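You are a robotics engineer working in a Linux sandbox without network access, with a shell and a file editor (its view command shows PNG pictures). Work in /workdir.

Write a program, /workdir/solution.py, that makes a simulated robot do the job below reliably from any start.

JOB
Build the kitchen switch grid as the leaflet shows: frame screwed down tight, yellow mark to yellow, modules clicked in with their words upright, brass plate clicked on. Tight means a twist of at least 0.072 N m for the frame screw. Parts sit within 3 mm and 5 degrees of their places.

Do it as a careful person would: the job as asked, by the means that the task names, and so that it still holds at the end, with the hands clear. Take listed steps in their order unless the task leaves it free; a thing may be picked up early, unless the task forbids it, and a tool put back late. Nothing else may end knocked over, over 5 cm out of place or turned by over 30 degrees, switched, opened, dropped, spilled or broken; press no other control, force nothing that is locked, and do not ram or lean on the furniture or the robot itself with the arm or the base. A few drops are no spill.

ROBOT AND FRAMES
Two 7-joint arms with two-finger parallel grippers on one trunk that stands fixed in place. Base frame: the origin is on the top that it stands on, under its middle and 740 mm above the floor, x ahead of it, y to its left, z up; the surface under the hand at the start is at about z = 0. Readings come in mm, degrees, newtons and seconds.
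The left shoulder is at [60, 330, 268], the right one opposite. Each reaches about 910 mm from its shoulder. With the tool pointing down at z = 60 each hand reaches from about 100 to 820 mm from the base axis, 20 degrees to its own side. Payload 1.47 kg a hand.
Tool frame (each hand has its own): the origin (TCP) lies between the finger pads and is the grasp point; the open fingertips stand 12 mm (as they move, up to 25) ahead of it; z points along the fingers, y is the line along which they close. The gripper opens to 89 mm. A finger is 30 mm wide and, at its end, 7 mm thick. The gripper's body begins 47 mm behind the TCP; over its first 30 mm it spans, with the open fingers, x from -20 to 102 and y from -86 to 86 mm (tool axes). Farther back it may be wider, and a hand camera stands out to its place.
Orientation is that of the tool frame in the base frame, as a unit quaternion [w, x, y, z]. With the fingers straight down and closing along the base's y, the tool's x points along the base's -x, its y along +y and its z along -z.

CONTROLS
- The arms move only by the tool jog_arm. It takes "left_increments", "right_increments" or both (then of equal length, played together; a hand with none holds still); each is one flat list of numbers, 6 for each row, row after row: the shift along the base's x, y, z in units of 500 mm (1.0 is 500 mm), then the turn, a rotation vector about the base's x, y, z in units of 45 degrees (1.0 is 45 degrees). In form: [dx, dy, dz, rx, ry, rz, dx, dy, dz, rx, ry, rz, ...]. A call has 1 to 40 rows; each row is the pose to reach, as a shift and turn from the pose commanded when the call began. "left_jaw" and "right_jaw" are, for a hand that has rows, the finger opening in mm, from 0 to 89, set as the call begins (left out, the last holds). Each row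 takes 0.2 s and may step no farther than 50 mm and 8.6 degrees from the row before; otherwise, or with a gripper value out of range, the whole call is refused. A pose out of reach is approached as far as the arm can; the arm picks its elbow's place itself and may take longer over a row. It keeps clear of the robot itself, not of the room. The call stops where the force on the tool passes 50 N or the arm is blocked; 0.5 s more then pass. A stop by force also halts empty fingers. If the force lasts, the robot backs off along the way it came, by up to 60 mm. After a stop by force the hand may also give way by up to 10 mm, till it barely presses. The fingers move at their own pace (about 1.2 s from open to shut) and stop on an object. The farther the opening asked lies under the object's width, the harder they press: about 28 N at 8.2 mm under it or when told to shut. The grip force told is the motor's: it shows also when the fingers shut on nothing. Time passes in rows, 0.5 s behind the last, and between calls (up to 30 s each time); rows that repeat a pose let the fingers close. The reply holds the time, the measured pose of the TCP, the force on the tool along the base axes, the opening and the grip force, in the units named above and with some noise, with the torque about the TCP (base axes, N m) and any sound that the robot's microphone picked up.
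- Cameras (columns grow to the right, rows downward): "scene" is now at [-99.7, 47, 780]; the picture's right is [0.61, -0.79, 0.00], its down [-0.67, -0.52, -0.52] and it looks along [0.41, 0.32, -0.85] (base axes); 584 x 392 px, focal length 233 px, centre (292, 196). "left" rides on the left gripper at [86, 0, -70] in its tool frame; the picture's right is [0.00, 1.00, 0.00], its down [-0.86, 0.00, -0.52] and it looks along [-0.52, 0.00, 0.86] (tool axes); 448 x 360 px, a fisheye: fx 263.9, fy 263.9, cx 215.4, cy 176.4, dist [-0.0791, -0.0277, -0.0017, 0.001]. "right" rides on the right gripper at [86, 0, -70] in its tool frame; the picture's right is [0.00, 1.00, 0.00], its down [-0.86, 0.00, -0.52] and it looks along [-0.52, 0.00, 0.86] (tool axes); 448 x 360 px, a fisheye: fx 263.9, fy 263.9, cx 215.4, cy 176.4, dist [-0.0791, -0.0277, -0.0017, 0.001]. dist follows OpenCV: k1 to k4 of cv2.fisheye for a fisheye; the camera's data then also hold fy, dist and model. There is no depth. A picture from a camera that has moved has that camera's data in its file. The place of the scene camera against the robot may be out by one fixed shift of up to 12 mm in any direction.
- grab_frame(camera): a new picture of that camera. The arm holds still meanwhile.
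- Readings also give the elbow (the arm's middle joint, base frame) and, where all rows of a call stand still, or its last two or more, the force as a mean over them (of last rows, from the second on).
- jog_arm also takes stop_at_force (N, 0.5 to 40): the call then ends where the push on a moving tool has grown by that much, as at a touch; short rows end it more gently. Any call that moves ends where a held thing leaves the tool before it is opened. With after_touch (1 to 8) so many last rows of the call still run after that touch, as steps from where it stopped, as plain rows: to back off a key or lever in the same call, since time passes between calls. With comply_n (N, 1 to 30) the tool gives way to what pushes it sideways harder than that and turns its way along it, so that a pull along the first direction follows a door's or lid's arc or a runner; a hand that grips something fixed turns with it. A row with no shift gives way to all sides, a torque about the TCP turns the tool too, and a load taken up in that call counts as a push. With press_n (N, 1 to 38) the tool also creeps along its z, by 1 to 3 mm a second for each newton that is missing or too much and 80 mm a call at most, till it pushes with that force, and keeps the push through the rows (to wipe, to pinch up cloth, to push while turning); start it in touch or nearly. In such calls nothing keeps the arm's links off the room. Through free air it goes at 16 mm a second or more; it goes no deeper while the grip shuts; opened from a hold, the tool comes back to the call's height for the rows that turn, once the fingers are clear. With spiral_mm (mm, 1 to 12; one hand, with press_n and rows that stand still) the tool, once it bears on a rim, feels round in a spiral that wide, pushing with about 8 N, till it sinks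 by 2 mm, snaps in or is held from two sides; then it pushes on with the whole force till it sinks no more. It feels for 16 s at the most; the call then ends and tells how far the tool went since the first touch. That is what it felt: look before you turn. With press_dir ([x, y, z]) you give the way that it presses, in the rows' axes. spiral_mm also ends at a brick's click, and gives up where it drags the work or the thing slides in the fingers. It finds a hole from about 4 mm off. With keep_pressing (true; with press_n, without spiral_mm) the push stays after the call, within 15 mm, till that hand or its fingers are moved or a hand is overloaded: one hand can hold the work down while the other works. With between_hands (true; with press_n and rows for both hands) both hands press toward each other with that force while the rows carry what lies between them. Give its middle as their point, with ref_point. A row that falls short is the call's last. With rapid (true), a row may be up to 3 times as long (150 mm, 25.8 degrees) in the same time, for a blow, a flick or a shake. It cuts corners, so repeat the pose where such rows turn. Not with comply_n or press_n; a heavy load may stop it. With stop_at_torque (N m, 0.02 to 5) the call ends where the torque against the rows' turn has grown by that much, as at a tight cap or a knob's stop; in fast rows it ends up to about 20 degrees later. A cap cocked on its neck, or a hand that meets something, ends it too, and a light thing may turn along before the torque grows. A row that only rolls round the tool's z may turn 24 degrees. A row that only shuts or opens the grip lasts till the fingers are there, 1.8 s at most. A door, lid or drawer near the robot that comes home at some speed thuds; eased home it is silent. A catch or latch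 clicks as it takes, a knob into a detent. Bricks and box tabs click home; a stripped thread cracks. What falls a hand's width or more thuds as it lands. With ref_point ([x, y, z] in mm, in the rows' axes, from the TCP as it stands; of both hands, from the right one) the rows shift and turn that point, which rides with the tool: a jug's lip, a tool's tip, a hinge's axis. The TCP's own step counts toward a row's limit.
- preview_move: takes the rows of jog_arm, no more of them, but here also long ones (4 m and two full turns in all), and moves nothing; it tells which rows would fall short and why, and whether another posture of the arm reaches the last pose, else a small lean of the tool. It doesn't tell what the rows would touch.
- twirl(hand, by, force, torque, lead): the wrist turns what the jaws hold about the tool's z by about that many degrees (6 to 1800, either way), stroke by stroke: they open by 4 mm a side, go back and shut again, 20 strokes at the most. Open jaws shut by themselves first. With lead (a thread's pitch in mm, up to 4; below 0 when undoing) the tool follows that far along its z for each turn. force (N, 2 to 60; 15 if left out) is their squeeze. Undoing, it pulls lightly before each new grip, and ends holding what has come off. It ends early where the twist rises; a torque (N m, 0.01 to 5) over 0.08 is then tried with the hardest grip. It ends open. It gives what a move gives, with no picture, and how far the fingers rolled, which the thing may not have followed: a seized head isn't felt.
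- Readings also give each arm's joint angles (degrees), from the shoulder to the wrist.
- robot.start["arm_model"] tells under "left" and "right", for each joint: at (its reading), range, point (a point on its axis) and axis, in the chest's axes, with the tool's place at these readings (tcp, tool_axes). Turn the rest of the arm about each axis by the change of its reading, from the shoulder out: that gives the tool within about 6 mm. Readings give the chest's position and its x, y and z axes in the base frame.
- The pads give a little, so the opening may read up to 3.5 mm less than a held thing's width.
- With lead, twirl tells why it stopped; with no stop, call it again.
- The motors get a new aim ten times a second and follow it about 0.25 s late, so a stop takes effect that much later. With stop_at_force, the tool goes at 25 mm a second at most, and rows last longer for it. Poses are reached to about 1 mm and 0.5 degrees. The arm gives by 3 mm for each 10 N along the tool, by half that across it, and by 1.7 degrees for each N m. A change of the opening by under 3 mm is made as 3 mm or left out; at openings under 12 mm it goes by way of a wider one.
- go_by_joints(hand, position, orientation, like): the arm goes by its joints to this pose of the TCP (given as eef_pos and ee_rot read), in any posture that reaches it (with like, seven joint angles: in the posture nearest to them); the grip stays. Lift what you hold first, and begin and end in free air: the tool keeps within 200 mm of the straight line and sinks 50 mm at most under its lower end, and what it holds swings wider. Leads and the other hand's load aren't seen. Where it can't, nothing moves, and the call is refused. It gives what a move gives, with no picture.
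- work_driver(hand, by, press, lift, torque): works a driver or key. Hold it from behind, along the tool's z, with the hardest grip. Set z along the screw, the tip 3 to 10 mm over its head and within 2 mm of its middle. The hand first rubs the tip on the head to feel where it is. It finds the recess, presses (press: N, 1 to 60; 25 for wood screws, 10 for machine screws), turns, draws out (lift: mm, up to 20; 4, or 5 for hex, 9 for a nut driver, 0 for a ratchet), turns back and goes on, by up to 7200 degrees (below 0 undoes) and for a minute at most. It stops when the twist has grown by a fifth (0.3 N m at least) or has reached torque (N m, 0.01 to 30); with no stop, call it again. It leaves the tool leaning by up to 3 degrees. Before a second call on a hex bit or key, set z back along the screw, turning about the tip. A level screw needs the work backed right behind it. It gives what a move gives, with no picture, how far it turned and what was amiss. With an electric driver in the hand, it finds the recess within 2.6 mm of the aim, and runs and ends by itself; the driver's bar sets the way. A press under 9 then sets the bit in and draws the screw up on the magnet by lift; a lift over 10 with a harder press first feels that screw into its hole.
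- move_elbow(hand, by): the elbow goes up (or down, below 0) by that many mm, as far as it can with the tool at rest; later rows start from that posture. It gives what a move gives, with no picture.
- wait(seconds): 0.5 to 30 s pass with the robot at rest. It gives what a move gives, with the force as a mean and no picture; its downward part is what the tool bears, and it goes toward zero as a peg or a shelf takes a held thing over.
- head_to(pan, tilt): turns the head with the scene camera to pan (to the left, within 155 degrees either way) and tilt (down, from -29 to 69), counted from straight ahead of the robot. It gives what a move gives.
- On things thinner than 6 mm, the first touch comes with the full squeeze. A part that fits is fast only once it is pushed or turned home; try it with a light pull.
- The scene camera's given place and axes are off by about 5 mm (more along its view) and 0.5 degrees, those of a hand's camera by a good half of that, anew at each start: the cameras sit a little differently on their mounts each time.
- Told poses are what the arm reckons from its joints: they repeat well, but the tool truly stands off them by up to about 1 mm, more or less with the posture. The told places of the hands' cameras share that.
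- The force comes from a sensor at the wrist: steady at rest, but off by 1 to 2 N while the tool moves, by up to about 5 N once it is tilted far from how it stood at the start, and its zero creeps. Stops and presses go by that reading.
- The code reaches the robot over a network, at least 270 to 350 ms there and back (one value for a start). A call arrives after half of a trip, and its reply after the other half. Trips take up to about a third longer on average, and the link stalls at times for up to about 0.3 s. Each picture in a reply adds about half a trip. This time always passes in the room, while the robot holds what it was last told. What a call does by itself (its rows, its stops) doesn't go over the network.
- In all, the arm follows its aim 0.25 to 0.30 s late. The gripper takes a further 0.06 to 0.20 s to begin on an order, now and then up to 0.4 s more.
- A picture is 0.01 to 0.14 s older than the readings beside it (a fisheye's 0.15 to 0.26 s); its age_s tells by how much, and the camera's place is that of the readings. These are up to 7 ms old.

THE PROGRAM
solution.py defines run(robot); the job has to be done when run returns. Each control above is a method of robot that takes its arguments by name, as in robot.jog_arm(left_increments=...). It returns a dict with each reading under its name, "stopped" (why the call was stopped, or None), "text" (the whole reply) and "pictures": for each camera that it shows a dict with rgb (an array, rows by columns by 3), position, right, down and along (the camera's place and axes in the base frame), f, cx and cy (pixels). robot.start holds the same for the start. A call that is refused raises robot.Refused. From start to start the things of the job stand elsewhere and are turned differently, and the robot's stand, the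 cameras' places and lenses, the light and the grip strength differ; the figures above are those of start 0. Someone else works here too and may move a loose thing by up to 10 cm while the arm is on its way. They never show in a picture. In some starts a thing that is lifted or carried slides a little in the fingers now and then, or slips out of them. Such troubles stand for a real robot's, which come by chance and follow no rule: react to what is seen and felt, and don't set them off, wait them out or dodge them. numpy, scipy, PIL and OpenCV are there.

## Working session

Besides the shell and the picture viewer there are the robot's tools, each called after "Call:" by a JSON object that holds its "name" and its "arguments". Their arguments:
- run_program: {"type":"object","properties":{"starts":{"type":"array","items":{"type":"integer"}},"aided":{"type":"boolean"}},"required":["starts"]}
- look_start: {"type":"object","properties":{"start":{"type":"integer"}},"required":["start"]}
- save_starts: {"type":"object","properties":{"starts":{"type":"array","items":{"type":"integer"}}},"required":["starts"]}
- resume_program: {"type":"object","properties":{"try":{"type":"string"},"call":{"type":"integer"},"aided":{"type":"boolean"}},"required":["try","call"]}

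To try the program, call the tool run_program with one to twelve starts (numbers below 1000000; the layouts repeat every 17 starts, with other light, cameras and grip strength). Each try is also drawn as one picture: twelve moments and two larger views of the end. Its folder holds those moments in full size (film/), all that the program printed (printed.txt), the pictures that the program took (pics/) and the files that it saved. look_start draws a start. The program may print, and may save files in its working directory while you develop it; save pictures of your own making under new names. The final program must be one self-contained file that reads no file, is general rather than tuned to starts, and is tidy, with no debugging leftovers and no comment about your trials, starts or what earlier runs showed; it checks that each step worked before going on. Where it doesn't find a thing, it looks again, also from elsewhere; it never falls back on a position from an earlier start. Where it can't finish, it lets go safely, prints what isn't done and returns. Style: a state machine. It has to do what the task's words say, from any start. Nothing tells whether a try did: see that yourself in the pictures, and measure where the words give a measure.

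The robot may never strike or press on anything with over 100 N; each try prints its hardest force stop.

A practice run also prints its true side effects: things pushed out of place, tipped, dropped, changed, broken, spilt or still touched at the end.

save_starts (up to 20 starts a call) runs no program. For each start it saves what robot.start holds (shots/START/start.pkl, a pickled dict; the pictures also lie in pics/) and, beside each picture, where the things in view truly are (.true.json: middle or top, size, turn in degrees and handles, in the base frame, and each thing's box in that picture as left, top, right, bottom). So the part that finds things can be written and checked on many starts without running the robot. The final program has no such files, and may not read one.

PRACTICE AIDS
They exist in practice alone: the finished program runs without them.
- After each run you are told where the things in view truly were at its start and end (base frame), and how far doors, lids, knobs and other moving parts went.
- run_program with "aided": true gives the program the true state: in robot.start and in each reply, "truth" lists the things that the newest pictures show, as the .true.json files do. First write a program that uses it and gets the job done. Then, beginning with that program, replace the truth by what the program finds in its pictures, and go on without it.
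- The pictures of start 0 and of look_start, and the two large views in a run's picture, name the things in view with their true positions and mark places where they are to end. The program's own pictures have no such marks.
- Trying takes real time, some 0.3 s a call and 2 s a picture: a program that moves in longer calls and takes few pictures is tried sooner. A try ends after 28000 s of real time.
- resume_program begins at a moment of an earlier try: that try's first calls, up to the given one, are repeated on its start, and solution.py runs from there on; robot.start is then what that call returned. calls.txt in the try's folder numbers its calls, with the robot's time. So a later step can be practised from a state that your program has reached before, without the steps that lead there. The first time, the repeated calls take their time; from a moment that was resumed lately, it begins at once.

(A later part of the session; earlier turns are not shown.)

```bash
cd /workdir; cat src/s20_rig.py
```

```text
# ---------------------------------------------------------------- moving the arms

SELF_GAP = 10.0    # between parts of the robot
ROOM_GAP = 22.0    # between a travelling arm and the things on the table

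# Postures for the arm that is not needed; the last ones turn its shoulder housing away.
PARKS = np.array([(a, -25, 0, 130, 0, 75, 0) for a in (-30, -10, -50, 10, 30)]
                 + [(s, 0, a - s, 108, 0, 72, 0) for s in (-110, -155, 125) for a in (-25, 0, -45)
                    if abs(a - s) < 165], float)


class Room:
    """The things to keep clear of, as boxes: name -> list of (pose of the middle, half size)."""

    def __init__(self):
        self.boxes = {}

    def put(self, name, T, boxes):
        self.boxes[name] = [(T @ pose(np.add(low, high) / 2), np.subtract(high, low) / 2) for low, high in boxes]

    def drop(self, name):
        self.boxes.pop(name, None)

    def distance(self, points, skip=(), above=0.0):
        """How far each point is from the nearest box that reaches above some height."""
        nearest = np.full(points.shape[:-1], 999.0)
        for name, boxes in self.boxes.items():
            for T, half in boxes:
                if name in skip or T[2, 3] + np.abs(T[2, :3]) @ half < above:
                    continue
                out = np.abs((points - T[:3, 3]) @ T[:3, :3]) - half
                d = np.linalg.norm(np.maximum(out, 0), axis=-1) + np.minimum(out.max(-1), 0)
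                nearest = np.minimum(nearest, d)
        return nearest

    def height(self, points, names):
        """The top of the highest of these level things over or under each point; 0 on the bare table."""
        height = np.zeros(points.shape[:-1])
        for T, half in (box for name in names for box in self.boxes.get(name, ())):
            covered = (np.abs((points - T[:3, 3]) @ T[:3, :3])[..., :2] < half[:2]).all(-1)
            height = np.maximum(height, covered * (T[2, 3] + half[2]))
        return height


def ball_gap(centres, radii, others, other_radii):
    """Least gap between the balls of each posture and some fixed balls."""
    d2 = (centres ** 2).sum(-1)[..., None] + (others ** 2).sum(-1)[..., None, :] \
        - 2 * centres @ np.swapaxes(others, -1, -2)
    return (np.sqrt(np.maximum(d2, 0)) - radii[:, None] - other_radii).min((-1, -2))


def over_pit(pit, points):
    """From 0 to 1: how nearly what falls from these points comes down on the windows of the box."""
    return np.clip((110 - np.abs(apply(inverse(pit), points)[..., :2]).max(-1)) / 65, 0, 1)


def clicks(reply):
    return bool(re.search('snap|click', reply['text']))


class Rig:
    """The robot's controls, with poses as matrices and paths that keep clear of the room."""

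    def __init__(self, robot):
        self.robot, self.now, self.room = robot, robot.start, Room()
        chest = np.array(self.now['chest position'])
        self.arms = {h: Arm(self.now['arm_model'][h], chest) for h in HANDS}
        self.aim = {h: self.tool(h) for h in HANDS}
        self.load = dict.fromkeys(HANDS)
        self.pit = dict.fromkeys(HANDS)     # the pose of the open box, for a hand whose load could fall into it
        # A hand camera's told pose is off by a shift in the base frame and by a small pose on its mount.
        self.camera_shift = {h: (camera_pose(self.now['pictures'][h]) @ inverse(CAMERA) - self.tool(h))[:3, 3]
                             for h in HANDS}
        self.mounts = {camera: np.eye(4) for camera in (*HANDS, 'scene')}

    def call(self, control, **arguments):
        try:
            reply = getattr(self.robot, control)(**arguments)
        except self.robot.Refused as refusal:
            raise Refusal(f'{control} was refused: {refusal}') from None
        if 'left_eef_pos' in reply:
            self.now = reply
        return reply

    def tool(self, hand):
        w, x, y, z = self.now[hand + '_ee_rot']
        return pose(self.now[hand + '_eef_pos'], Rotation.from_quat([x, y, z, w]).as_matrix())

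    def joints(self, hand):
        return np.array(self.now[hand + '_joint angles'], float)

    def width(self, hand):
        return self.now[hand + '_grip_width']

    def nearer_first(self, point):
        return sorted(HANDS, key=lambda hand: np.linalg.norm(self.arms[hand].foot - point))

    def balls(self, hand, q=None, opening=None):
        return self.arms[hand].balls(self.joints(hand) if q is None else q,
                                     self.width(hand) if opening is None else opening, self.load[hand])

    # -- clearances

    def room_gap(self, hand, q, opening=None, skip=()):
        centres, radii, link = self.balls(hand, q, opening)
        centres, radii = centres[:, link > 2], radii[link > 2]
        tips = np.outer(radii < 6, Z)    # they may go down to what a thing lies on
        return (np.minimum(self.room.distance(centres + 2.5 * tips, skip), (centres + 6 * tips)[..., 2]) - radii).min(1)

    def body_gap(self, hand, q, opening=None):
        """Gap to the post, to the other arm's foot and to the arm's own lower links."""
        centres, radii, link = self.balls(hand, q, opening)
        fixed = np.r_[POST_BALLS, ARM_BALLS[ARM_BALLS[:, 0] < 2, 1:] + np.r_[self.arms[OTHER[hand]].foot, 0]]
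        return np.minimum(ball_gap(centres[:, link > 2], radii[link > 2], fixed[:, :3], fixed[:, 3]),
                          ball_gap(centres[:, link > 5], radii[link > 5], centres[:, link < 3], radii[link < 3]))

    def arm_gap(self, hand, q, other_q=None, opening=None):
        centres, radii, link = self.balls(hand, q, opening)
        others, other_radii, _ = self.balls(OTHER[hand], other_q)
        return ball_gap(centres[:, link > 1], radii[link > 1], others[0], other_radii)

    def postures(self, hand, goals, opening=None, skip=(), gap=4.0, loaded=True):
        """For each run of tool poses (goals[i][j]): joint angles, and their worth (below 0: unfit)."""
        goals = np.asarray(goals)
        arm, load = self.arms[hand], self.load[hand]
        self.load[hand] = load if loaded else None
        best, worth = np.zeros((*goals.shape[:2], 7)), np.full(len(goals), -999.0)
        for swing in (0, 30, -30):
            todo = np.flatnonzero(worth < 8)
            if not len(todo):
                break
            q, run, value = None, [], np.full(len(todo), 25.0)
            for j in range(goals.shape[1]):
                q, reached = arm.solve(goals[todo, j], q, swing)
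                value = np.min([value, np.where(reached, 164 - np.abs(q[:, 6]), -99),
                                2 * (arm.limits[3, 1] - 5 - q[:, 3]),
                                (self.body_gap(hand, q, opening) - SELF_GAP) / 2.5,
                                4 * (self.room_gap(hand, q, opening, skip) - gap)], 0)
                run.append(q)
            better = value > worth[todo] + (3 if swing else 0) * (worth[todo] > 0)
            best[todo[better]], worth[todo[better]] = np.stack(run, 1)[better], value[better]
        self.load[hand] = load
        return best, worth

    # -- long moves, by the joints

    def leg_is_clear(self, hand, a, b, room_gap):
        q = np.linspace(a, b, 3 + int(np.abs(b - a).max() / 5))
        tcp = self.arms[hand].path(q)
        if (np.linalg.norm(tcp - np.linspace(tcp[0], tcp[-1], len(q)), axis=1).max() > 160
                or tcp[:, 2].min() < min(tcp[0, 2], tcp[-1, 2]) - 25):
            return False
        from_ends = np.linalg.norm(tcp[:, None] - tcp[[0, -1]], axis=2)
        for gap, wanted in ((self.room_gap, room_gap), (self.body_gap, SELF_GAP + 6), (self.arm_gap, SELF_GAP + 12)):
            g = gap(hand, q)
            if (g < np.minimum(wanted, (g[[0, -1]] - 1.5 + 0.04 * from_ends).min(1))).any():
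                return False
        return True

    def exposure(self, hand, a, ends):
        """How far the legs from one posture to others carry a small load over the open box."""
        if self.pit[hand] is None:
            return 0
        tcp = self.arms[hand].path(np.linspace(a, ends, 20))
        return (np.linalg.norm(np.gradient(tcp, axis=0), axis=2) * over_pit(self.pit[hand], tcp)).sum(0)

    def waypoints(self, hand, here, goal):
        """Two postures, followed by free ones through which a way between them may lead."""
        arm, nodes = self.arms[hand], [here, goal]
        ring = [turn(Z, yaw)[:3, 0] for yaw in range(0, 360, 30)]
        for q in (here, goal):
            T = arm.tcp(q)
            moves = [70 * Z, 160 * Z, -70 * T[:3, 2]] + [70 * way + 50 * Z for way in ring[::2]]
            if self.pit[hand] is not None:
                moves += [(apply(self.pit[hand], 150 * way) - T[:3, 3]) * (1, 1, 0) + 25 * Z for way in ring]
            moved, reached = arm.solve([pose(move) @ T for move in moves], q)
            nodes += list(moved[reached])
            nodes += [q + change * joint for joint in np.eye(7)[[0, 1, 3]] for change in (-25, 25)]
        nodes += [np.where(np.arange(7) < first, a, b) for first in (1, 2, 4) for a, b in ((here, goal), (goal, here))]
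        nodes += [(azimuth, lean, 0, bend, 0, 180 - lean - bend, (here[6] + goal[6]) / 2)
                  for azimuth in range(-40, 101, 28) for lean, bend in ((-25, 125), (5, 95))]
        nodes = np.array(nodes)
        free = np.min([self.room_gap(hand, nodes), self.body_gap(hand, nodes), self.arm_gap(hand, nodes)], 0)
        within = (np.abs(nodes - arm.limits.mean(1)) < np.ptp(arm.limits, axis=1) / 2 - 4).all(1)
        return nodes[(free > SELF_GAP + 8) & within | (np.arange(len(nodes)) < 2)]

    def route(self, hand, goal):
        """The cheapest chain of clear joint moves to a posture, or None."""
        here = self.joints(hand)
        if self.pit[hand] is None and self.leg_is_clear(hand, here, goal, ROOM_GAP):
            return [goal]
        nodes = self.waypoints(hand, here, goal)
        cost = np.abs(nodes[:, None] - nodes) @ [1, 1, 0.5, 1, 0.3, 0.3, 0.2] + 40
        frontier, done = [(0, 0, [0])], set()
        while frontier:
            frontier.sort(key=lambda entry: -entry[0])
            _, spent, path = frontier.pop()
            i = path[-1]
            if i in done or i > 0 and not self.leg_is_clear(hand, nodes[path[-2]], nodes[i], ROOM_GAP):
                continue
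            if i == 1:
                return list(nodes[path[1:]])
            done.add(i)
            totals = spent + cost[i] + 5 * self.exposure(hand, nodes[i], nodes)
            frontier += [(total + cost[j, 1] * (j != 1), total, path + [j])
                         for j, total in enumerate(totals) if j not in done]
        return None

    def follow(self, hand, route, splits=3):
        """Go through some postures; a leg that the robot refuses in one piece is made in halves."""
        for q in route:
            T, here = self.arms[hand].tcp(q), self.joints(hand)
            x, y, z, w = Rotation.from_matrix(T[:3, :3]).as_quat().tolist()
            try:
                stopped = self.call('go_by_joints', hand=hand, position=T[:3, 3].tolist(), orientation=[w, x, y, z],
                                    like=q.tolist())['stopped']
            except Refusal:
                if not splits or np.abs(q - here).max() < 20:
                    raise
                self.follow(hand, [(here + q) / 2, q], splits - 1)
                continue
            self.aim[hand] = self.tool(hand)
            if stopped:
                raise Trouble(f'the {hand} arm was stopped on its way: {stopped}')

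    def park(self, hand, busy, opening=None):
        """Move this arm to where it leaves most room for the postures 'busy' of the other; tells whether it could."""
        parks = PARKS.copy()
        parks[:, 6] = np.clip(self.joints(hand)[6], -130, 130)
        parks = parks[self.room_gap(hand, parks) > ROOM_GAP]
        gaps = np.array([self.arm_gap(OTHER[hand], busy, q, opening).min() for q in parks])
        enough = min(70, gaps.max(initial=0) - 4)
        for i in np.argsort(-np.minimum(gaps, enough), kind='stable')[:8]:
            route = [] if np.abs(parks[i] - self.joints(hand)).max() < 12 else self.route(hand, parks[i])
            if route is not None:
                self.follow(hand, route)
                return True
        return False

    def make_room(self, hand, busy, opening):
        """Get the other arm out of this one's way; if it is hemmed in, this one lets it out first."""
        if not self.park(OTHER[hand], busy, opening) and self.park(hand, self.joints(OTHER[hand])):
            self.park(OTHER[hand], busy, opening)

    def travel(self, hand, run, opening=None, together=False):
        """Go to the first of some postures; unless they work together, the other arm makes room for all."""
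        run = np.atleast_2d(run)
        if not together and self.arm_gap(hand, run, opening=opening).min() < 45:
            self.make_room(hand, run, opening)
            if self.arm_gap(hand, run, opening=opening).min() < SELF_GAP:
                raise Refusal(f'the other arm cannot make room for the {hand} one')
        route = self.route(hand, run[0])
        if not route and not together:
            self.make_room(hand, np.r_[run, np.linspace(self.joints(hand), run[0], 8)], opening)
            route = self.route(hand, run[0])
        if not route and not together and self.park(hand, self.joints(OTHER[hand])):
            route = self.route(hand, run[0])
        if not route:
            raise Refusal(f'no clear way for the {hand} arm')
        self.follow(hand, route)

    def reach(self, hand, runs, opening=None, skip=(), gap=4.0, together=False):
        """Travel to the start of the first of several runs of tool poses that the arm can do."""
        q, worth = self.postures(hand, runs, opening, skip, gap)
        if together:
            worth = np.minimum(worth, (self.arm_gap(hand, q[:, 0], opening=opening) - 3 * SELF_GAP) / 4)
        trouble = Refusal(f'out of reach of the {hand} arm')
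        for i in np.argsort(-np.minimum(worth, 8), kind='stable')[:4]:
            if worth[i] > 0:
                try:
                    self.travel(hand, q[i], opening, together)
                    return i
                except Refusal as refusal:
                    trouble = refusal
        raise trouble

    # -- short moves, in a straight line

    def rows(self, hand, goal, step, hold=0):
        start = self.aim[hand]
        way, rotation = goal[:3, 3] - start[:3, 3], turn_between(start, goal)
        count = int(np.clip(np.ceil(max(np.linalg.norm(way) / step, np.linalg.norm(rotation) / 7)), 1, 40 - hold))
        rows = np.outer(np.minimum(np.arange(1, count + hold + 1) / count, 1), np.r_[way / 500, rotation / 45])
        return {hand + '_increments': rows.ravel().tolist()}

    def allows(self, hand, goal):
        """Whether the robot would make this straight move in full."""
        return 'fall short' not in self.call('preview_move', **self.rows(hand, goal, 25))['text']

    def jog(self, hand, goal=None, step=30.0, hold=0, jaw=None, **options):
        goal = self.aim[hand] if goal is None else goal
        if jaw is not None:
            options[hand + '_jaw'] = float(jaw)
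        reply = self.call('jog_arm', **self.rows(hand, goal, step, hold), **options)
        missed = reply['stopped'] or 'press_n' in options or apart(goal, self.tool(hand))[0] > 1.5
        self.aim[hand] = self.tool(hand) if missed else goal
        return reply

    def move(self, hand, goal, step=30.0):
        """A straight move through free air that has to arrive."""
        for _ in range(3):
            reply = self.jog(hand, goal, step, 1)
            off, angle = apart(goal, self.tool(hand))
            if reply['stopped'] and not ('left the tool' in reply['stopped'] and self.load[hand] is None):
                raise Trouble(f'the {hand} hand was stopped: {reply["stopped"]}')
            if off < 1.5 and angle < 1.2:
                return
            self.aim[hand] = self.tool(hand)
        if off > 4 or angle > 3:
            raise Refusal(f'the {hand} hand falls short by {off:.0f} mm and {angle:.0f} degrees')

    def touch(self, hand, goal, force=3.0, step=2.0):
        """Feel along a straight line; tells whether the hand met something."""
        return bool(self.jog(hand, goal, step, stop_at_force=force)['stopped'])

    def jaws(self, hand, opening):
        self.jog(hand, hold=2, jaw=opening)
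        return self.width(hand)

    def press(self, hand, force, rows, give=2.0):
        """Push along the fingers without side load; tells whether something clicked."""
        return clicks(self.jog(hand, hold=rows, press_n=force, comply_n=give))

    def rub(self, hand, radius, force):
        """Go once round a level circle while pressing."""
        angles = np.radians(span(0, 360, 30))
        rows = np.zeros((len(angles) + 2, 6))
        rows[:-2, :2] = radius / 500 * np.c_[np.cos(angles), np.sin(angles)]
        self.call('jog_arm', **{hand + '_increments': rows.ravel().tolist()}, press_n=force)
        self.aim[hand] = self.tool(hand)

    def ease(self, hand):
        """Take the load off a hand that presses, without moving what it holds."""
        for _ in range(3):
            if np.linalg.norm(self.now[hand + '_force']) < 5:
                return
            self.press(hand, 1, 3, give=1)

    def over(self, hand, goal):
        """How far the tool stands above a pose."""
        return self.tool(hand)[2, 3] - goal[2, 3]
```

```bash
cd /workdir; cat src/s30_sight.py src/s40_things.py
```

```text
# ---------------------------------------------------------------- pictures and edge models

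EDGE = 0.035       # step in log brightness per pixel that counts as half an edge


def sample(image, uv):
    spots = np.asarray(uv, np.float32).reshape(-1, 1, 2)
    values = [cv2.remap(image, spots[i:i + 30000], None, cv2.INTER_LINEAR, borderMode=cv2.BORDER_REPLICATE)
              for i in range(0, len(spots), 30000)]
    return np.concatenate(values or [np.zeros((0, image.shape[2]))]).reshape(*uv.shape[:-1], image.shape[2])


def blur(image, sigma):
    return cv2.GaussianBlur(image, (0, 0), sigma)


def edge_field(tone, step=EDGE):
    """Per pixel: how surely an edge runs there, times the cosine and sine of twice its direction."""
    gx, gy = cv2.Sobel(tone, -1, 1, 0, scale=1 / 8), cv2.Sobel(tone, -1, 0, 1, scale=1 / 8)
    xx, yy, xy = (gx * gx).mean(2), (gy * gy).mean(2), (gx * gy).mean(2)
    return np.dstack([yy - xx, -2 * xy]) / (xx + yy + step ** 2)[..., None]


def doubled(directions):
    u, v = np.moveaxis(unit(directions), -1, 0)
    return np.stack([u * u - v * v, 2 * u * v], -1)


def through_box(points, eye, low, high):
    """Where the lines from the points (0) to the eye (1) enter and leave a box."""
    way = eye - points + 1e-9
    a, b = (low - points) / way, (high - points) / way
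    return np.maximum(np.minimum(a, b).max(-1), 0), np.minimum(np.maximum(a, b).min(-1), 1)


class View:
    """One picture with its lens, its camera's pose and the parts of the robot that hide things in it."""

    def __init__(self, rig, camera, picture):
        self.camera, self.mounts, self.told = camera, rig.mounts, camera_pose(picture)
        self.tools = {hand: rig.tool(hand) for hand in HANDS}
        self.focal = np.array([picture['f'], picture.get('fy', picture['f'])])
        self.centre, self.dist = np.array([picture['cx'], picture['cy']]), picture.get('dist')
        rgb = picture['rgb'].astype(np.float32)
        self.image = blur(rgb, 0.7) + 0.12 * np.median(rgb) + 1
        self.field = edge_field(np.log(self.image))
        self.window = np.ones((*rgb.shape[:2], 1), np.float32)
        if camera in HANDS:
            self.told = pose(-rig.camera_shift[camera]) @ self.told
            self.tools[camera] = self.told @ inverse(CAMERA)
            v, u = np.indices(rgb.shape[:2])
            self.window[(v > 312) | (np.hypot(u - 224, v - 180) > 226)] = 0
        self.window[[0, 1, -2, -1]] = self.window[:, [0, 1, -2, -1]] = 0
        balls, self.screens = [POST_BALLS], []
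        for hand in HANDS:
            centres, radii, link = rig.balls(hand)
            bulky = (link < 8) & (radii > 6) & (np.linalg.norm(centres[0] - self.eye, axis=1) > radii + 22)
            balls.append(np.c_[centres[0], radii][bulky])
            half, tip = rig.width(hand) / 2, finger_reach(rig.width(hand))
            for side in (0, 180):
                self.screens.append((inverse(self.tools[hand] @ turn(Z, side)),
                                     (-16, half - 0.3 if half > 3 else 0, tip - 55), (16, half + 11, tip + 0.7)))
        self.balls = np.concatenate(balls)

    def hide(self, T, boxes):
        """The same view with what lies behind these boxes left out."""
        view = copy.copy(self)
        view.screens = self.screens + [(inverse(T), low, high) for low, high in boxes]
        return view

    @property
    def pose(self):
        return self.told @ self.mounts[self.camera]

    @property
    def eye(self):
        return self.pose[:3, 3]

    def project(self, points):
        p = apply(inverse(self.pose), points)
        if self.dist is None:
            return p[..., :2] / np.maximum(p[..., 2:], 1) * self.focal + self.centre
        off = np.hypot(p[..., :1], p[..., 1:2]) + 1e-9
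        angle = np.minimum(np.arctan2(off, p[..., 2:]), 1.25)
        bent = angle * np.polyval([*self.dist[::-1], 1], angle * angle)
        return p[..., :2] * bent / off * self.focal + self.centre

    def sees(self, points, room=None):
        """Which of the points are in the picture with nothing of the robot or the room before them."""
        seen = sample(self.window, self.project(points))[:, 0] > 0.99
        points, eye = points[seen], self.eye
        rays, centres = unit(points - eye), self.balls[:, :3] - eye
        depth = rays @ centres.T
        free = ~((depth > 0) & ((centres ** 2).sum(1) - depth ** 2 < self.balls[:, 3] ** 2)
                 & (depth - self.balls[:, 3] < np.linalg.norm(points - eye, axis=1)[:, None])).any(1)
        boxes = [(inverse(T), -half, half) for parts in room.boxes.values() for T, half in parts] if room else []
        for T, low, high in self.screens + boxes:
            enter, leave = through_box(apply(T, points), apply(T, eye), low, high)
            free &= enter >= leave
        seen[seen] = free
        return seen

    def edge_points(self, points, tangents, reach):
        """The picture's edge nearest to each projected point: place, normal and strength."""
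        uv = self.project(points)
        along = unit(self.project(points + 0.5 * tangents) - uv)
        normal = along[:, ::-1] * (-1, 1)
        offsets = span(-reach - 1, reach + 1, 0.25)
        profile = sample(self.image, uv[:, None, None] + offsets[:, None, None] * normal[:, None, None]
                         + np.array([[-1], [0], [1]]) * along[:, None, None]).mean(2)
        slope = np.sqrt(((profile[:, 4:] - profile[:, :-4]) ** 2).mean(2)) / profile.mean((1, 2))[:, None]
        before, at, after = slope[:, :-2], slope[:, 1:-1], slope[:, 2:]
        merit = np.where((at >= before) & (at >= after), np.sqrt(at), 0) * np.exp(-(offsets[3:-3] / reach) ** 2)
        best = np.arange(len(uv)), merit.argmax(1)
        fine = (before - after)[best] / np.minimum((before - 2 * at + after)[best], -1e-6) / 8
        found = uv + normal * (offsets[3:-3][best[1]] + np.clip(fine, -0.2, 0.2))[:, None]
        return found, normal, at[best] * (merit[best] > 0)


def slab(x, y, z0, z1):
    return (-x, -y, z0), (x, y, z1)


def outline(x0, x1, y0, y1, z):
    corners = [(x0, y0, z), (x1, y0, z), (x1, y1, z), (x0, y1, z)]
    return list(zip(corners, corners[1:] + corners[:1]))


def box_lines(boxes):
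    lines = []
    for (x0, y0, z0), (x1, y1, z1) in boxes:
        bottom, top = outline(x0, x1, y0, y1, z0), outline(x0, x1, y0, y1, z1)
        lines += bottom + top + [(a[0], b[0]) for a, b in zip(bottom, top)]
    return lines


class Shape:
    """A thing's edges in its own frame: lines, level rings (x, y, z, radius) and rods (z0, z1, radius)."""

    def __init__(self, step, lines=(), rings=(), rods=(), solids=()):
        self.step, self.rods, self.solids = step, rods, solids
        pieces = [self.stroke(a, b) for a, b in lines]
        for x, y, z, radius in rings:
            a = np.linspace(0, 2 * np.pi, max(8, int(6.3 * radius / step)), endpoint=False)
            c, s = np.cos(a), np.sin(a)
            pieces.append(np.c_[x + radius * c, y + radius * s, z + 0 * a, -s, c, 0 * a])
        self.marks = np.concatenate(pieces)

    def stroke(self, a, b):
        way = np.subtract(b, a, dtype=float)
        count = round(np.linalg.norm(way) / self.step)
        return np.c_[a + np.outer((np.arange(count) + 0.5) / max(count, 1), way), np.tile(unit(way), (count, 1))]

    def edges(self, view, T):
        """Points and tangents, in the thing's frame, of the edges that the view shows at this pose."""
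        eye = apply(inverse(T), view.eye)
        side = unit(np.cross(Z, eye))
        marks = np.concatenate([self.marks] + [self.stroke(s * r * side + z0 * Z, s * r * side + z1 * Z)
                                               for z0, z1, r in self.rods for s in (-1, 1)])
        points, way = marks[:, :3], eye - marks[:, :3]
        seen = np.linalg.norm(np.cross(unit(way), marks[:, 3:]), axis=1) > 0.35
        for low, high in self.solids:
            enter, leave = through_box(points, eye, np.add(low, 0.2), np.subtract(high, 0.2))
            seen &= enter >= leave
        for z0, z1, radius in self.rods:
            enter, leave = through_box(points, eye, (-999, -999, z0 + 0.2), (999, 999, z1 - 0.2))
            nearest = np.clip(-(points * way)[:, :2].sum(1) / ((way[:, :2] ** 2).sum(1) + 1e-9), enter, leave)
            seen &= (enter >= leave) | (np.hypot(*(points + nearest[:, None] * way)[:, :2].T) > 0.9 * radius)
        seen[seen] = view.sees(apply(T, points[seen]))
        return points[seen], marks[seen, 3:]


def likeness(shape, views, T, offsets=((0, 0, 0),), fields=None):
    """How well the pictures show the shape's edges (1: all of them) at the pose plus each offset."""
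    total, count = np.zeros(len(offsets)), 0.15 * len(shape.marks)
    for view, field in zip(views, fields or [view.field for view in views]):
        points, tangents = shape.edges(view, T)
        points, tangents = apply(T, points), tangents @ T[:3, :3].T
        wanted = doubled(view.project(points + tangents) - view.project(points))
        total += (sample(field, view.project(points + np.asarray(offsets)[:, None])) * wanted).sum((1, 2))
        count += len(points)
    return total / count


def nudge(twist):
    return pose(twist[:3], cv2.Rodrigues(np.radians(twist[3:]))[0])


def adjust(sights, place, count, reaches):
    """Find the unknowns x, each likely within 1, for which the poses place(x) put edges on edges.

    A sight is a view and a function that gives the edges which it shows at a pose.
    """
    def misses(x):
        return np.concatenate([((view.project(apply(T, points)) - found) * normal).sum(1)
                               for T, (view, points, found, normal, _) in zip(place(x), seen)])

    x = np.zeros(count)
    for reach in reaches:
        seen = []
        for T, (view, edges) in zip(place(x), sights):
            points, tangents = edges(view, T)
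            seen.append((view, points, *view.edge_points(apply(T, points), tangents @ T[:3, :3].T, reach)))
        strength = np.concatenate([entry[-1] for entry in seen])
        miss, start = misses(x), x
        slopes = np.transpose([misses(x + 0.01 * dx) - miss for dx in np.eye(count)]) / 0.01
        for scale in np.geomspace(reach, max(0.4, reach / 5), 6):
            weight = strength / (strength + EDGE) / (1 + ((miss + slopes @ (x - start)) / scale) ** 2)
            weighted = slopes.T * weight
            x = np.linalg.solve(weighted @ slopes + np.eye(count), weighted @ (slopes @ start - miss))
    return place(x)


def fit(shape, views, T, freedom, reaches=(3, 2, 1.5)):
    """Refine a pose; the rows of freedom are its likely errors, as shifts and turns in the thing's frame."""
    return adjust([(view, shape.edges) for view in views], lambda x: [T @ nudge(x @ freedom)] * len(views),
                  len(freedom), reaches)[0]


def freedoms(*sizes, axes=np.eye(3)):
    """Likely errors along and about three axes (columns, in the thing's frame); zero sizes are left out."""
    return (np.kron(np.eye(2), axes.T) * np.array(sizes)[:, None])[np.nonzero(sizes)]


def search(shape, views, poses, radius, step, freedom, keep=4, plane=(X, Y), wider=()):
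    """Try each pose at all offsets in a plane, refine the best (first with wider reaches); gives (likeness, pose)."""
    offsets = np.array(list(itertools.product(span(-radius, radius, step), repeat=2))) @ np.array(plane)
    pixels = [step * view.focal[0] / np.linalg.norm(poses[0][:3, 3] - view.eye) for view in views]
    fields = [blur(view.field, 0.2 + size / 2) for view, size in zip(views, pixels)]
    scores = np.array([likeness(shape, views, T, offsets, fields) for T in poses])
    results = []
    for i in np.argsort(-scores.max(1))[:keep]:
        start = pose(offsets[scores[i].argmax()]) @ poses[i]
        T = fit(shape, views, start, freedom, (*wider, 1.5 + max(pixels), 2, 1.5))
        results.append((likeness(shape, views, T)[0], T))
    return max(results, key=lambda result: result[0])


class TableMap:
    """The pictures laid onto a level plane and merged: log colour, less that of the bare table.

    Over the things named as floors, the plane is raised by their height.
    """

    def __init__(self, views, room, floors, T, half_x, half_y, cell):
        self.cell, self.axes = cell, T[:3, :3]
        xs, ys = span(-half_x, half_x, cell), span(-half_y, half_y, cell)
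        self.points = apply(T, np.dstack([*np.meshgrid(xs, ys), np.zeros((len(ys), len(xs)))]))
        # How far what stands 1 mm over the plane seems to be shifted on it.
        self.slant = np.mean([(T[:3, 3] - view.eye) / (view.eye[2] - T[2, 3]) for view in views] or [-Z], 0) + Z
        self.floor = room.height(self.points, floors)
        self.points[..., 2] += self.floor
        size, coarse = (len(xs), len(ys)), (len(xs) // 4, len(ys) // 4)
        probes = cv2.resize(self.points, coarse)
        total, self.weight = np.zeros(self.points.shape, np.float32), np.zeros(size[::-1], np.float32)
        for view in views:
            seen = view.sees(probes.reshape(-1, 3), room).reshape(coarse[::-1])
            if seen.sum() < 50:
                continue
            tone = np.log(sample(view.image, view.project(self.points)))
            small = cv2.resize(tone, coarse, interpolation=cv2.INTER_AREA)
            steep = (view.eye - probes)[..., 2] / np.linalg.norm(view.eye - probes, axis=2)
            table = np.median(small[seen & (steep >= np.median(steep[seen]))], 0)
            for tolerance in (0.25, 0.15, 0.1):
                off = small - table
                bare = seen * np.exp(-(off ** 2).mean(2) / tolerance ** 2 - off.var(2) / 0.04 ** 2)
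                bare = bare.astype(np.float32)[..., None]
                table = (blur(bare * small, 12 / cell) + 1e-3 * table) / (blur(bare, 12 / cell)[..., None] + 1e-3)
            weight = (cv2.resize(np.float32(seen), size) > 0.99) \
                * cv2.resize(steep ** 4 * (300 / (view.eye[2] - T[2, 3])) ** 2, size)
            total += weight[..., None] * (tone - cv2.resize(table, size))
            self.weight += weight
        self.colour = total / (self.weight[..., None] + 1e-4)

    def peaks(self, merit, count, apart_by):
        """The best places of a merit map, as (merit, index)."""
        merit, found = merit.copy(), []
        for _ in range(count):
            i = np.unravel_index(merit.argmax(), merit.shape)
            found.append((float(merit[i]), i))
            merit[np.linalg.norm(self.points - self.points[i], axis=2) < apart_by] = -1
        return found


# ---------------------------------------------------------------- the things of the job

@dataclass(eq=False)
class Grip:
    tool: np.ndarray    # the tool's pose in the thing's frame
    width: float
    opening: float
    use: str            # 'fit' the thing from this grip, 'pass' it to the other hand, or only 'shift' it
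    cost: float = 0.0


@dataclass(eq=False)
class Rest:
    """A way of lying on the table."""
    pose: np.ndarray    # at yaw 0
    period: int         # of its yaw
    grips: list


@dataclass(eq=False)
class Kind:
    """A sort of thing; its z axis points up when it is fitted or used."""
    shape: Shape
    bulk: list          # boxes that hold it
    holds: list         # grips to fit it from
    rests: list         # the usual one first
    spot: float         # radius of its patch of colour
    middle: float       # z of that patch
    level: float        # height at which the patch shows best on a map
    sure: float         # likeness that proves it in a close picture
    girths: tuple = ()  # ranges of widths at which the fingers hold it well enough to shift it
    slack: float = 2.0  # by how much a planned grip's width may be off
    falls: tuple = ()   # orientations in which it may lean on something

    @property
    def size(self):
        return np.abs(np.array(self.bulk) - (0, 0, self.middle)).max()


@dataclass(eq=False)
class Thing:
    name: str
    kind: Kind
    colour: tuple
    seat: tuple = None              # its place on the frame
    boss: tuple = None              # how the tint of a module's rocker, lens or carrier differs from its face
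    pose: np.ndarray = None         # where it lies or sits, if that is known
    rest: Rest = None
    last: np.ndarray = None         # the point where it was seen or held last
    home: np.ndarray = None         # where it was first picked up
    hand: str = None
    grip: Grip = None
    in_hand: np.ndarray = None      # its pose in the tool's frame
    misses: int = 0                 # troubles since a hand took it
    tries: tuple = ()               # the places where the hands have gone for it in vain
    failed: tuple = ()              # the (hand, grip, place) of grips that have not worked
    done: bool = False

    def tries_at(self, point):
        return sum(np.linalg.norm((place - point)[:2]) < 25 for place in self.tries)

    def doubted(self, point):
        """Whether two picks, a rake and one more pick have failed there: what shows may be something else."""
        return self.tries_at(point) in (4, 7, 10)


def lying(tilt, height, roll=0):
    """Pose of a thing on its side, its z axis along x and rising by tilt."""
    return shift(z=height) @ turn(Y, 90 - tilt) @ turn(Z, roll)


def both_ways(tips, width, opening, use, cost=0.0):
    """The two grips, half a turn apart, that have the fingertips at this pose."""
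    return [Grip(tips @ turn(Z, yaw) @ shift(z=-finger_reach(width)), width, opening, use, cost + yaw / 90)
            for yaw in (0, 180)]


def pinches(rest, use, width, openings, floor, leans, behind=None, across=None, yaw=0, cost=0):
    """Grips from above whose fingers end 'floor' over the table and lean along yaw.

    They stay behind an edge (x, height), or close across a point (x, height).
    """
    grips = []
    for lean, (rank, opening) in itertools.product(leans, enumerate(openings)):
        c, s = np.cos(np.radians(lean)), np.sin(np.radians(lean))
        z = floor + 12 * abs(s)
        if behind:
            x, out = behind[0], -15 * c if lean >= 0 else ((behind[1] - z) * s - 15) / c
        else:
            x, out = across[0], ((across[1] - z) * s + np.clip(30 * s, -9, 9)) / c
        tips = inverse(rest) @ flat(x, 0, yaw) @ down((out, 0, z), 0, lean)
        grips += both_ways(tips, width, opening, use, cost + abs(lean) / (5 if lean > 0 else 3) + 8 * rank)
    return grips


def end_on(z, width, opening, yaws):
    """Grips along the thing's z axis, from above, with the fingertips at z."""
    return [grip for yaw in yaws for grip in both_ways(down((0, 0, z), yaw), width, opening, 'fit')]


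def through_windows(depth, width, opening):
    """Grips with a finger in each outer window of a row, upright or rolled for a longer reach."""
    return [grip for y in (-31, 31) for roll in (0, -10, 10)
            for grip in both_ways(down((0, y, -depth), 90) @ turn(X, roll), width, opening, 'fit', abs(roll))]


def windows(half_x, half_y, z, seats=tuple(itertools.product((-31, 0, 31), (-31, 31)))):
    return [line for x, y in seats for line in outline(x - half_x, x + half_x, y - half_y, y + half_y, z)]


def square_wall(inner, outer, z0, z1):
    bands = (-outer, -inner), (inner, outer)
    return [((a, -outer, z0), (b, outer, z1)) for a, b in bands] + [((-outer, a, z0), (outer, b, z1)) for a, b in bands]


def mirrored(lines):
    return [(np.multiply(a, flip), np.multiply(b, flip)) for a, b in lines for flip in ((1, 1, 1), (1, -1, 1))]


LEANS = (0, 15, -15, 30, -30, 45, -45)
STEEP = 0.24       # sine of the least slope of a driver that sticks in something
DRIVER_CENTRE = (0, 0, 102)
LEVEL = freedoms(5, 5, 0, 0, 0, 5)


def module_kind():
    """Origin under the flange, z out of the face, y to the top of its word."""
    bulk = [slab(10.5, 18, -22, 0), slab(13, 21, 0, 2.7), slab(11.25, 16, 2.7, 12.5)]
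    holds = end_on(3.5, 32, 46, (0,))
    broad, narrow = lying(6.5, 13, 180), lying(7.8, 20.8, 90)
    face_up, face_down = shift(z=22), shift(z=14.5) @ turn(X, 180)
    on_face = pinches(face_down, 'pass', 36, (52,), 18, LEANS[3:], across=(0, 28)) \
        + pinches(face_down, 'shift', 21, (38,), 18, LEANS, across=(0, 28), yaw=90) \
        + pinches(face_down, 'shift', 36, (52, 44), 18, LEANS[:3], across=(0, 28), cost=10)
    rests = [Rest(broad, 360, pinches(broad, 'pass', 36, (52, 44), 2, LEANS[:-1], behind=(-4, 26))
                  + pinches(broad, 'shift', 38, (54, 46), 3, LEANS, across=(-3, 13), yaw=90)
                  + pinches(broad, 'shift', 42, (56, 49), 6, LEANS, across=(3, 16))
                  + pinches(broad, 'shift', 42, (56,), 21.5, LEANS[:1], across=(0, 24), cost=30)),
             Rest(narrow, 360, pinches(narrow, 'pass', 21, (38, 30), 8, LEANS[:-1], behind=(-5.5, 42))
                  + pinches(narrow, 'shift', 38, (54,), 12, LEANS, across=(-3, 24), yaw=90)),
             Rest(face_up, 180, holds + pinches(face_up, 'shift', 26, (42,), 12, LEANS, across=(0, 24), yaw=90)),
             Rest(face_down, 180, on_face), Rest(face_down @ turn(X, -8), 360, on_face)]    # the last: on its rocker
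    return Kind(Shape(4, box_lines(bulk), solids=bulk), bulk + [((-8, -5, 12), (8, 14, 16))], holds, rests,
                13, -4, 22, 0.3, ((19, 47),))


def screw_kind():
    """Origin under the head."""
    side = lying(7, 4.5)
    grips = pinches(side, 'pass', 4, (16, 12), 0.3, (0, -15), behind=(-6.5, 9)) \
        + pinches(side, 'shift', 4, (12,), 0.3, LEANS[:3], behind=(-14, 3), cost=5) \
        + pinches(side, 'shift', 4, (20,), 0.3, LEANS[:1], across=(12, 4.5), cost=5)
    for yaw, opening in ((0, 20), (30, 28), (-30, 28), (60, 36), (-60, 36), (90, 36)):
        middle = pinches(side, 'shift', 4, (opening,), 0.3, LEANS, across=(-8, 3), yaw=yaw, cost=abs(yaw) / 10)
        grips += middle + [replace(grip, tool=grip.tool @ shift(aside), cost=grip.cost + abs(aside) / 2)
                           for grip in middle[:2] for aside in (-13, -8, 8, 13)]
    shape = Shape(2, rings=[(0, 0, 0, 4.5), (0, 0, 4, 4.2), (0, 0, -20, 1.8)], rods=[(-20, 0, 2), (0, 4, 4.5)])
    return Kind(shape, [slab(2, 2, -20, 0), slab(4.5, 4.5, 0, 4)], end_on(-2, 8.8, 22, (0,)),
                [Rest(side, 360, grips)], 5, -8, 3.3, 0.5, ((2, 11), (20, 26)))


def driver_kind():
    """Origin at the tip."""
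    side = lying(4.3, 3.3)
    shape = Shape(5, rings=[(0, 0, 1, 1.6), (0, 0, 100, 11), (0, 0, 124, 13.3), (0, 0, 188, 16.8), (0, 0, 203, 11)],
                  rods=[(0, 100, 2.75), (100, 124, 13.5), (124, 145, 14.4), (145, 188, 16.6), (188, 200, 16)])
    grips = pinches(side, 'pass', 31, (55, 44), 3, LEANS[:-1], behind=(146, 30))
    for x in (150, 175):
        grips += pinches(side, 'shift', 31, (55, 42), 5, LEANS[:5], across=(x, 16), cost=10)
    for x in (80, 55):
        grips += pinches(side, 'shift', 5.5, (22,), 1.5, LEANS[:3], across=(x, 8), cost=30 - x / 10)
    falls = [turn(Z, yaw) @ lying(tilt, 0) for tilt in range(-45, 76, 15) for yaw in range(0, 360, 6)]
    return Kind(shape, [slab(3, 3, 0, 100), slab(14, 14, 100, 140), slab(17, 17, 140, 204)],
                end_on(154, 32.3, 55, (0,)), [Rest(side, 360, grips)], 17, 156, 22, 0.35, ((24, 36),), 3.5, falls)


def panel_kind(lines, rings, thickness, height, holds):
    """The frame or the plate; origin in the middle of the top face.  It lies on a rest or on the table."""
    tilts = [pose()] + [turn(turn(Z, way)[:3, 0], tilt) for tilt in (16, 32, 48) for way in range(0, 360, 45)]
    return Kind(Shape(8, outline(-73, 73, -73, 73, 0) + lines, rings), [slab(73, 73, -thickness, 0)], holds,
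                [Rest(shift(z=z), 180, holds) for z in (height, thickness)], 55, 0, 22, 0.4,
                falls=[tilt @ turn(Z, yaw) for tilt in tilts for yaw in range(0, 180, 10)])


SCREW_SEATS = (-56, 0, 0), (56, 0, 0)
MODULE, SCREW, DRIVER = module_kind(), screw_kind(), driver_kind()
FRAME = panel_kind(windows(10.8, 18.3, 0), [(*seat, 2.5) for seat in SCREW_SEATS], 12, 34, through_windows(8, 40, 50))
PLATE = panel_kind(windows(12, 16.5, 0), [], 9, 31, through_windows(7, 38, 48))
PANELS = FRAME, PLATE
BLOCK = Kind(Shape(6, box_lines([slab(40, 22, -20, 0)]), solids=[slab(40, 22, -20, 0)]),
             [slab(40, 22, -20, 0)], [], [Rest(shift(z=20), 180, [])], 22, 0, 22, 0.4)

FRAME_HEIGHT = 62.0     # of its top face, seated on the box
BOX_MARK, FRAME_MARK = (0, 92, 18), (0, 61, 0)
BOX_BODY = [slab(69, 69, 18, 50)] + square_wall(66, 69, 50, 58.6)
BOARD = (-120, -100, -40), (120, 110, 18)
BOLTS = [((x - 7, y - 7, 18), (x + 7, y + 7, 26)) for x in (-104, 104) for y in (-83, 93)]
BATTENS = square_wall(43, 57, 0, 22)
FLOORS = ('box', 'block', 'frame', 'frame rest', 'brass plate', 'brass plate rest')    # what a thing may fall on
BOX = Shape(8, outline(-69, 69, -69, 69, 58.6) + outline(-66, 66, -66, 66, 58.6)
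            + outline(-119.6, 119.6, -99.6, 109.6, 18) + outline(-35, 35, 75, 103.3, 18.3)[1:]
            + outline(48, 62, -8, 8, 50)[::2] + outline(-48, -62, -8, 8, 50)[::2],
            [(x, 0, 50, 2) for x in (-56, 56)], solids=BOX_BODY)
LEAFLET_SLOPE = turn(X, 60)
LEAFLET = Shape(10, [apply(LEAFLET_SLOPE, line) for line in outline(-213, 213, 0, 305, 0)])
OPEN_FINGERS = Shape(3, mirrored([((-14.4, 44.4, -20), (-14.4, 44.4, 5)), ((-10, 44.4, 9.8), (9, 44.4, 9.8)),
                                  ((15, 52, -4), (15, 52, 7)), ((15, 47, 9.8), (15, 50.5, 9.8))]))

# Colours against the bare table, in log units: brightness, red less green, green less blue; and their spread.
GREY, BRASS = ((-0.11, -0.09, -0.18), (0.3, 0.06, 0.08)), ((0.1, 0.07, 0.35), (0.6, 0.08, 0.16))
RED, ORANGE = ((-0.35, 0.75, -0.09), (0.45, 0.35, 0.16)), ((-0.1, 0.36, 0.57), (0.4, 0.12, 0.3))
BLACK, WHITE = ((-0.65, -0.06, -0.16), (0.35, 0.08, 0.1)), ((0.44, -0.07, -0.14), (0.3, 0.06, 0.08))
BEIGE, WOOD = ((0.33, -0.01, 0.02), (0.2, 0.05, 0.07)), ((-0.15, 0.18, 0.18), (0.2, 0.06, 0.07))
ROCKER, LENS, CARRIER = (6, 0, 0), (0, 4, -4), (-6, 0, 0)      # lighter, redder, darker


def leaflet_steps():
    """The things in the order in which the leaflet uses them."""
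    return [Thing('frame', FRAME, GREY, (0, 0, 0)),
            Thing('left screw', SCREW, None, SCREW_SEATS[0]),
            Thing('right screw', SCREW, None, SCREW_SEATS[1]),
            Thing('screwdriver', DRIVER, BLACK),
            Thing('oven switch', MODULE, RED, (-31, 31, 0), ROCKER),
            Thing('hob switch', MODULE, BLACK, (0, 31, 0), ROCKER),
            Thing('fridge switch', MODULE, WHITE, (31, 31, 0), ROCKER),
            Thing('neon', MODULE, ORANGE, (-31, -31, 0), LENS),
            Thing('middle fuse', MODULE, BEIGE, (0, -31, 0), CARRIER),
            Thing('right fuse', MODULE, BEIGE, (31, -31, 0), CARRIER),
            Thing('brass plate', PLATE, BRASS, (0, 0, 9))]


def filling(boxes):
    """Balls (x, y, z, radius) that roughly fill some boxes."""
    balls = []
    for low, high in boxes:
        middle, half = np.add(low, high) / 2, np.subtract(high, low) / 2
        radius = max(half.min(), half.max() / 6)
        grid = [np.linspace(-h, h, 1 + int(np.ceil(h / radius))) for h in np.maximum(half - radius, 0)]
        balls += [(*(middle + p), radius) for p in itertools.product(*grid)]
    return np.array(balls)
```

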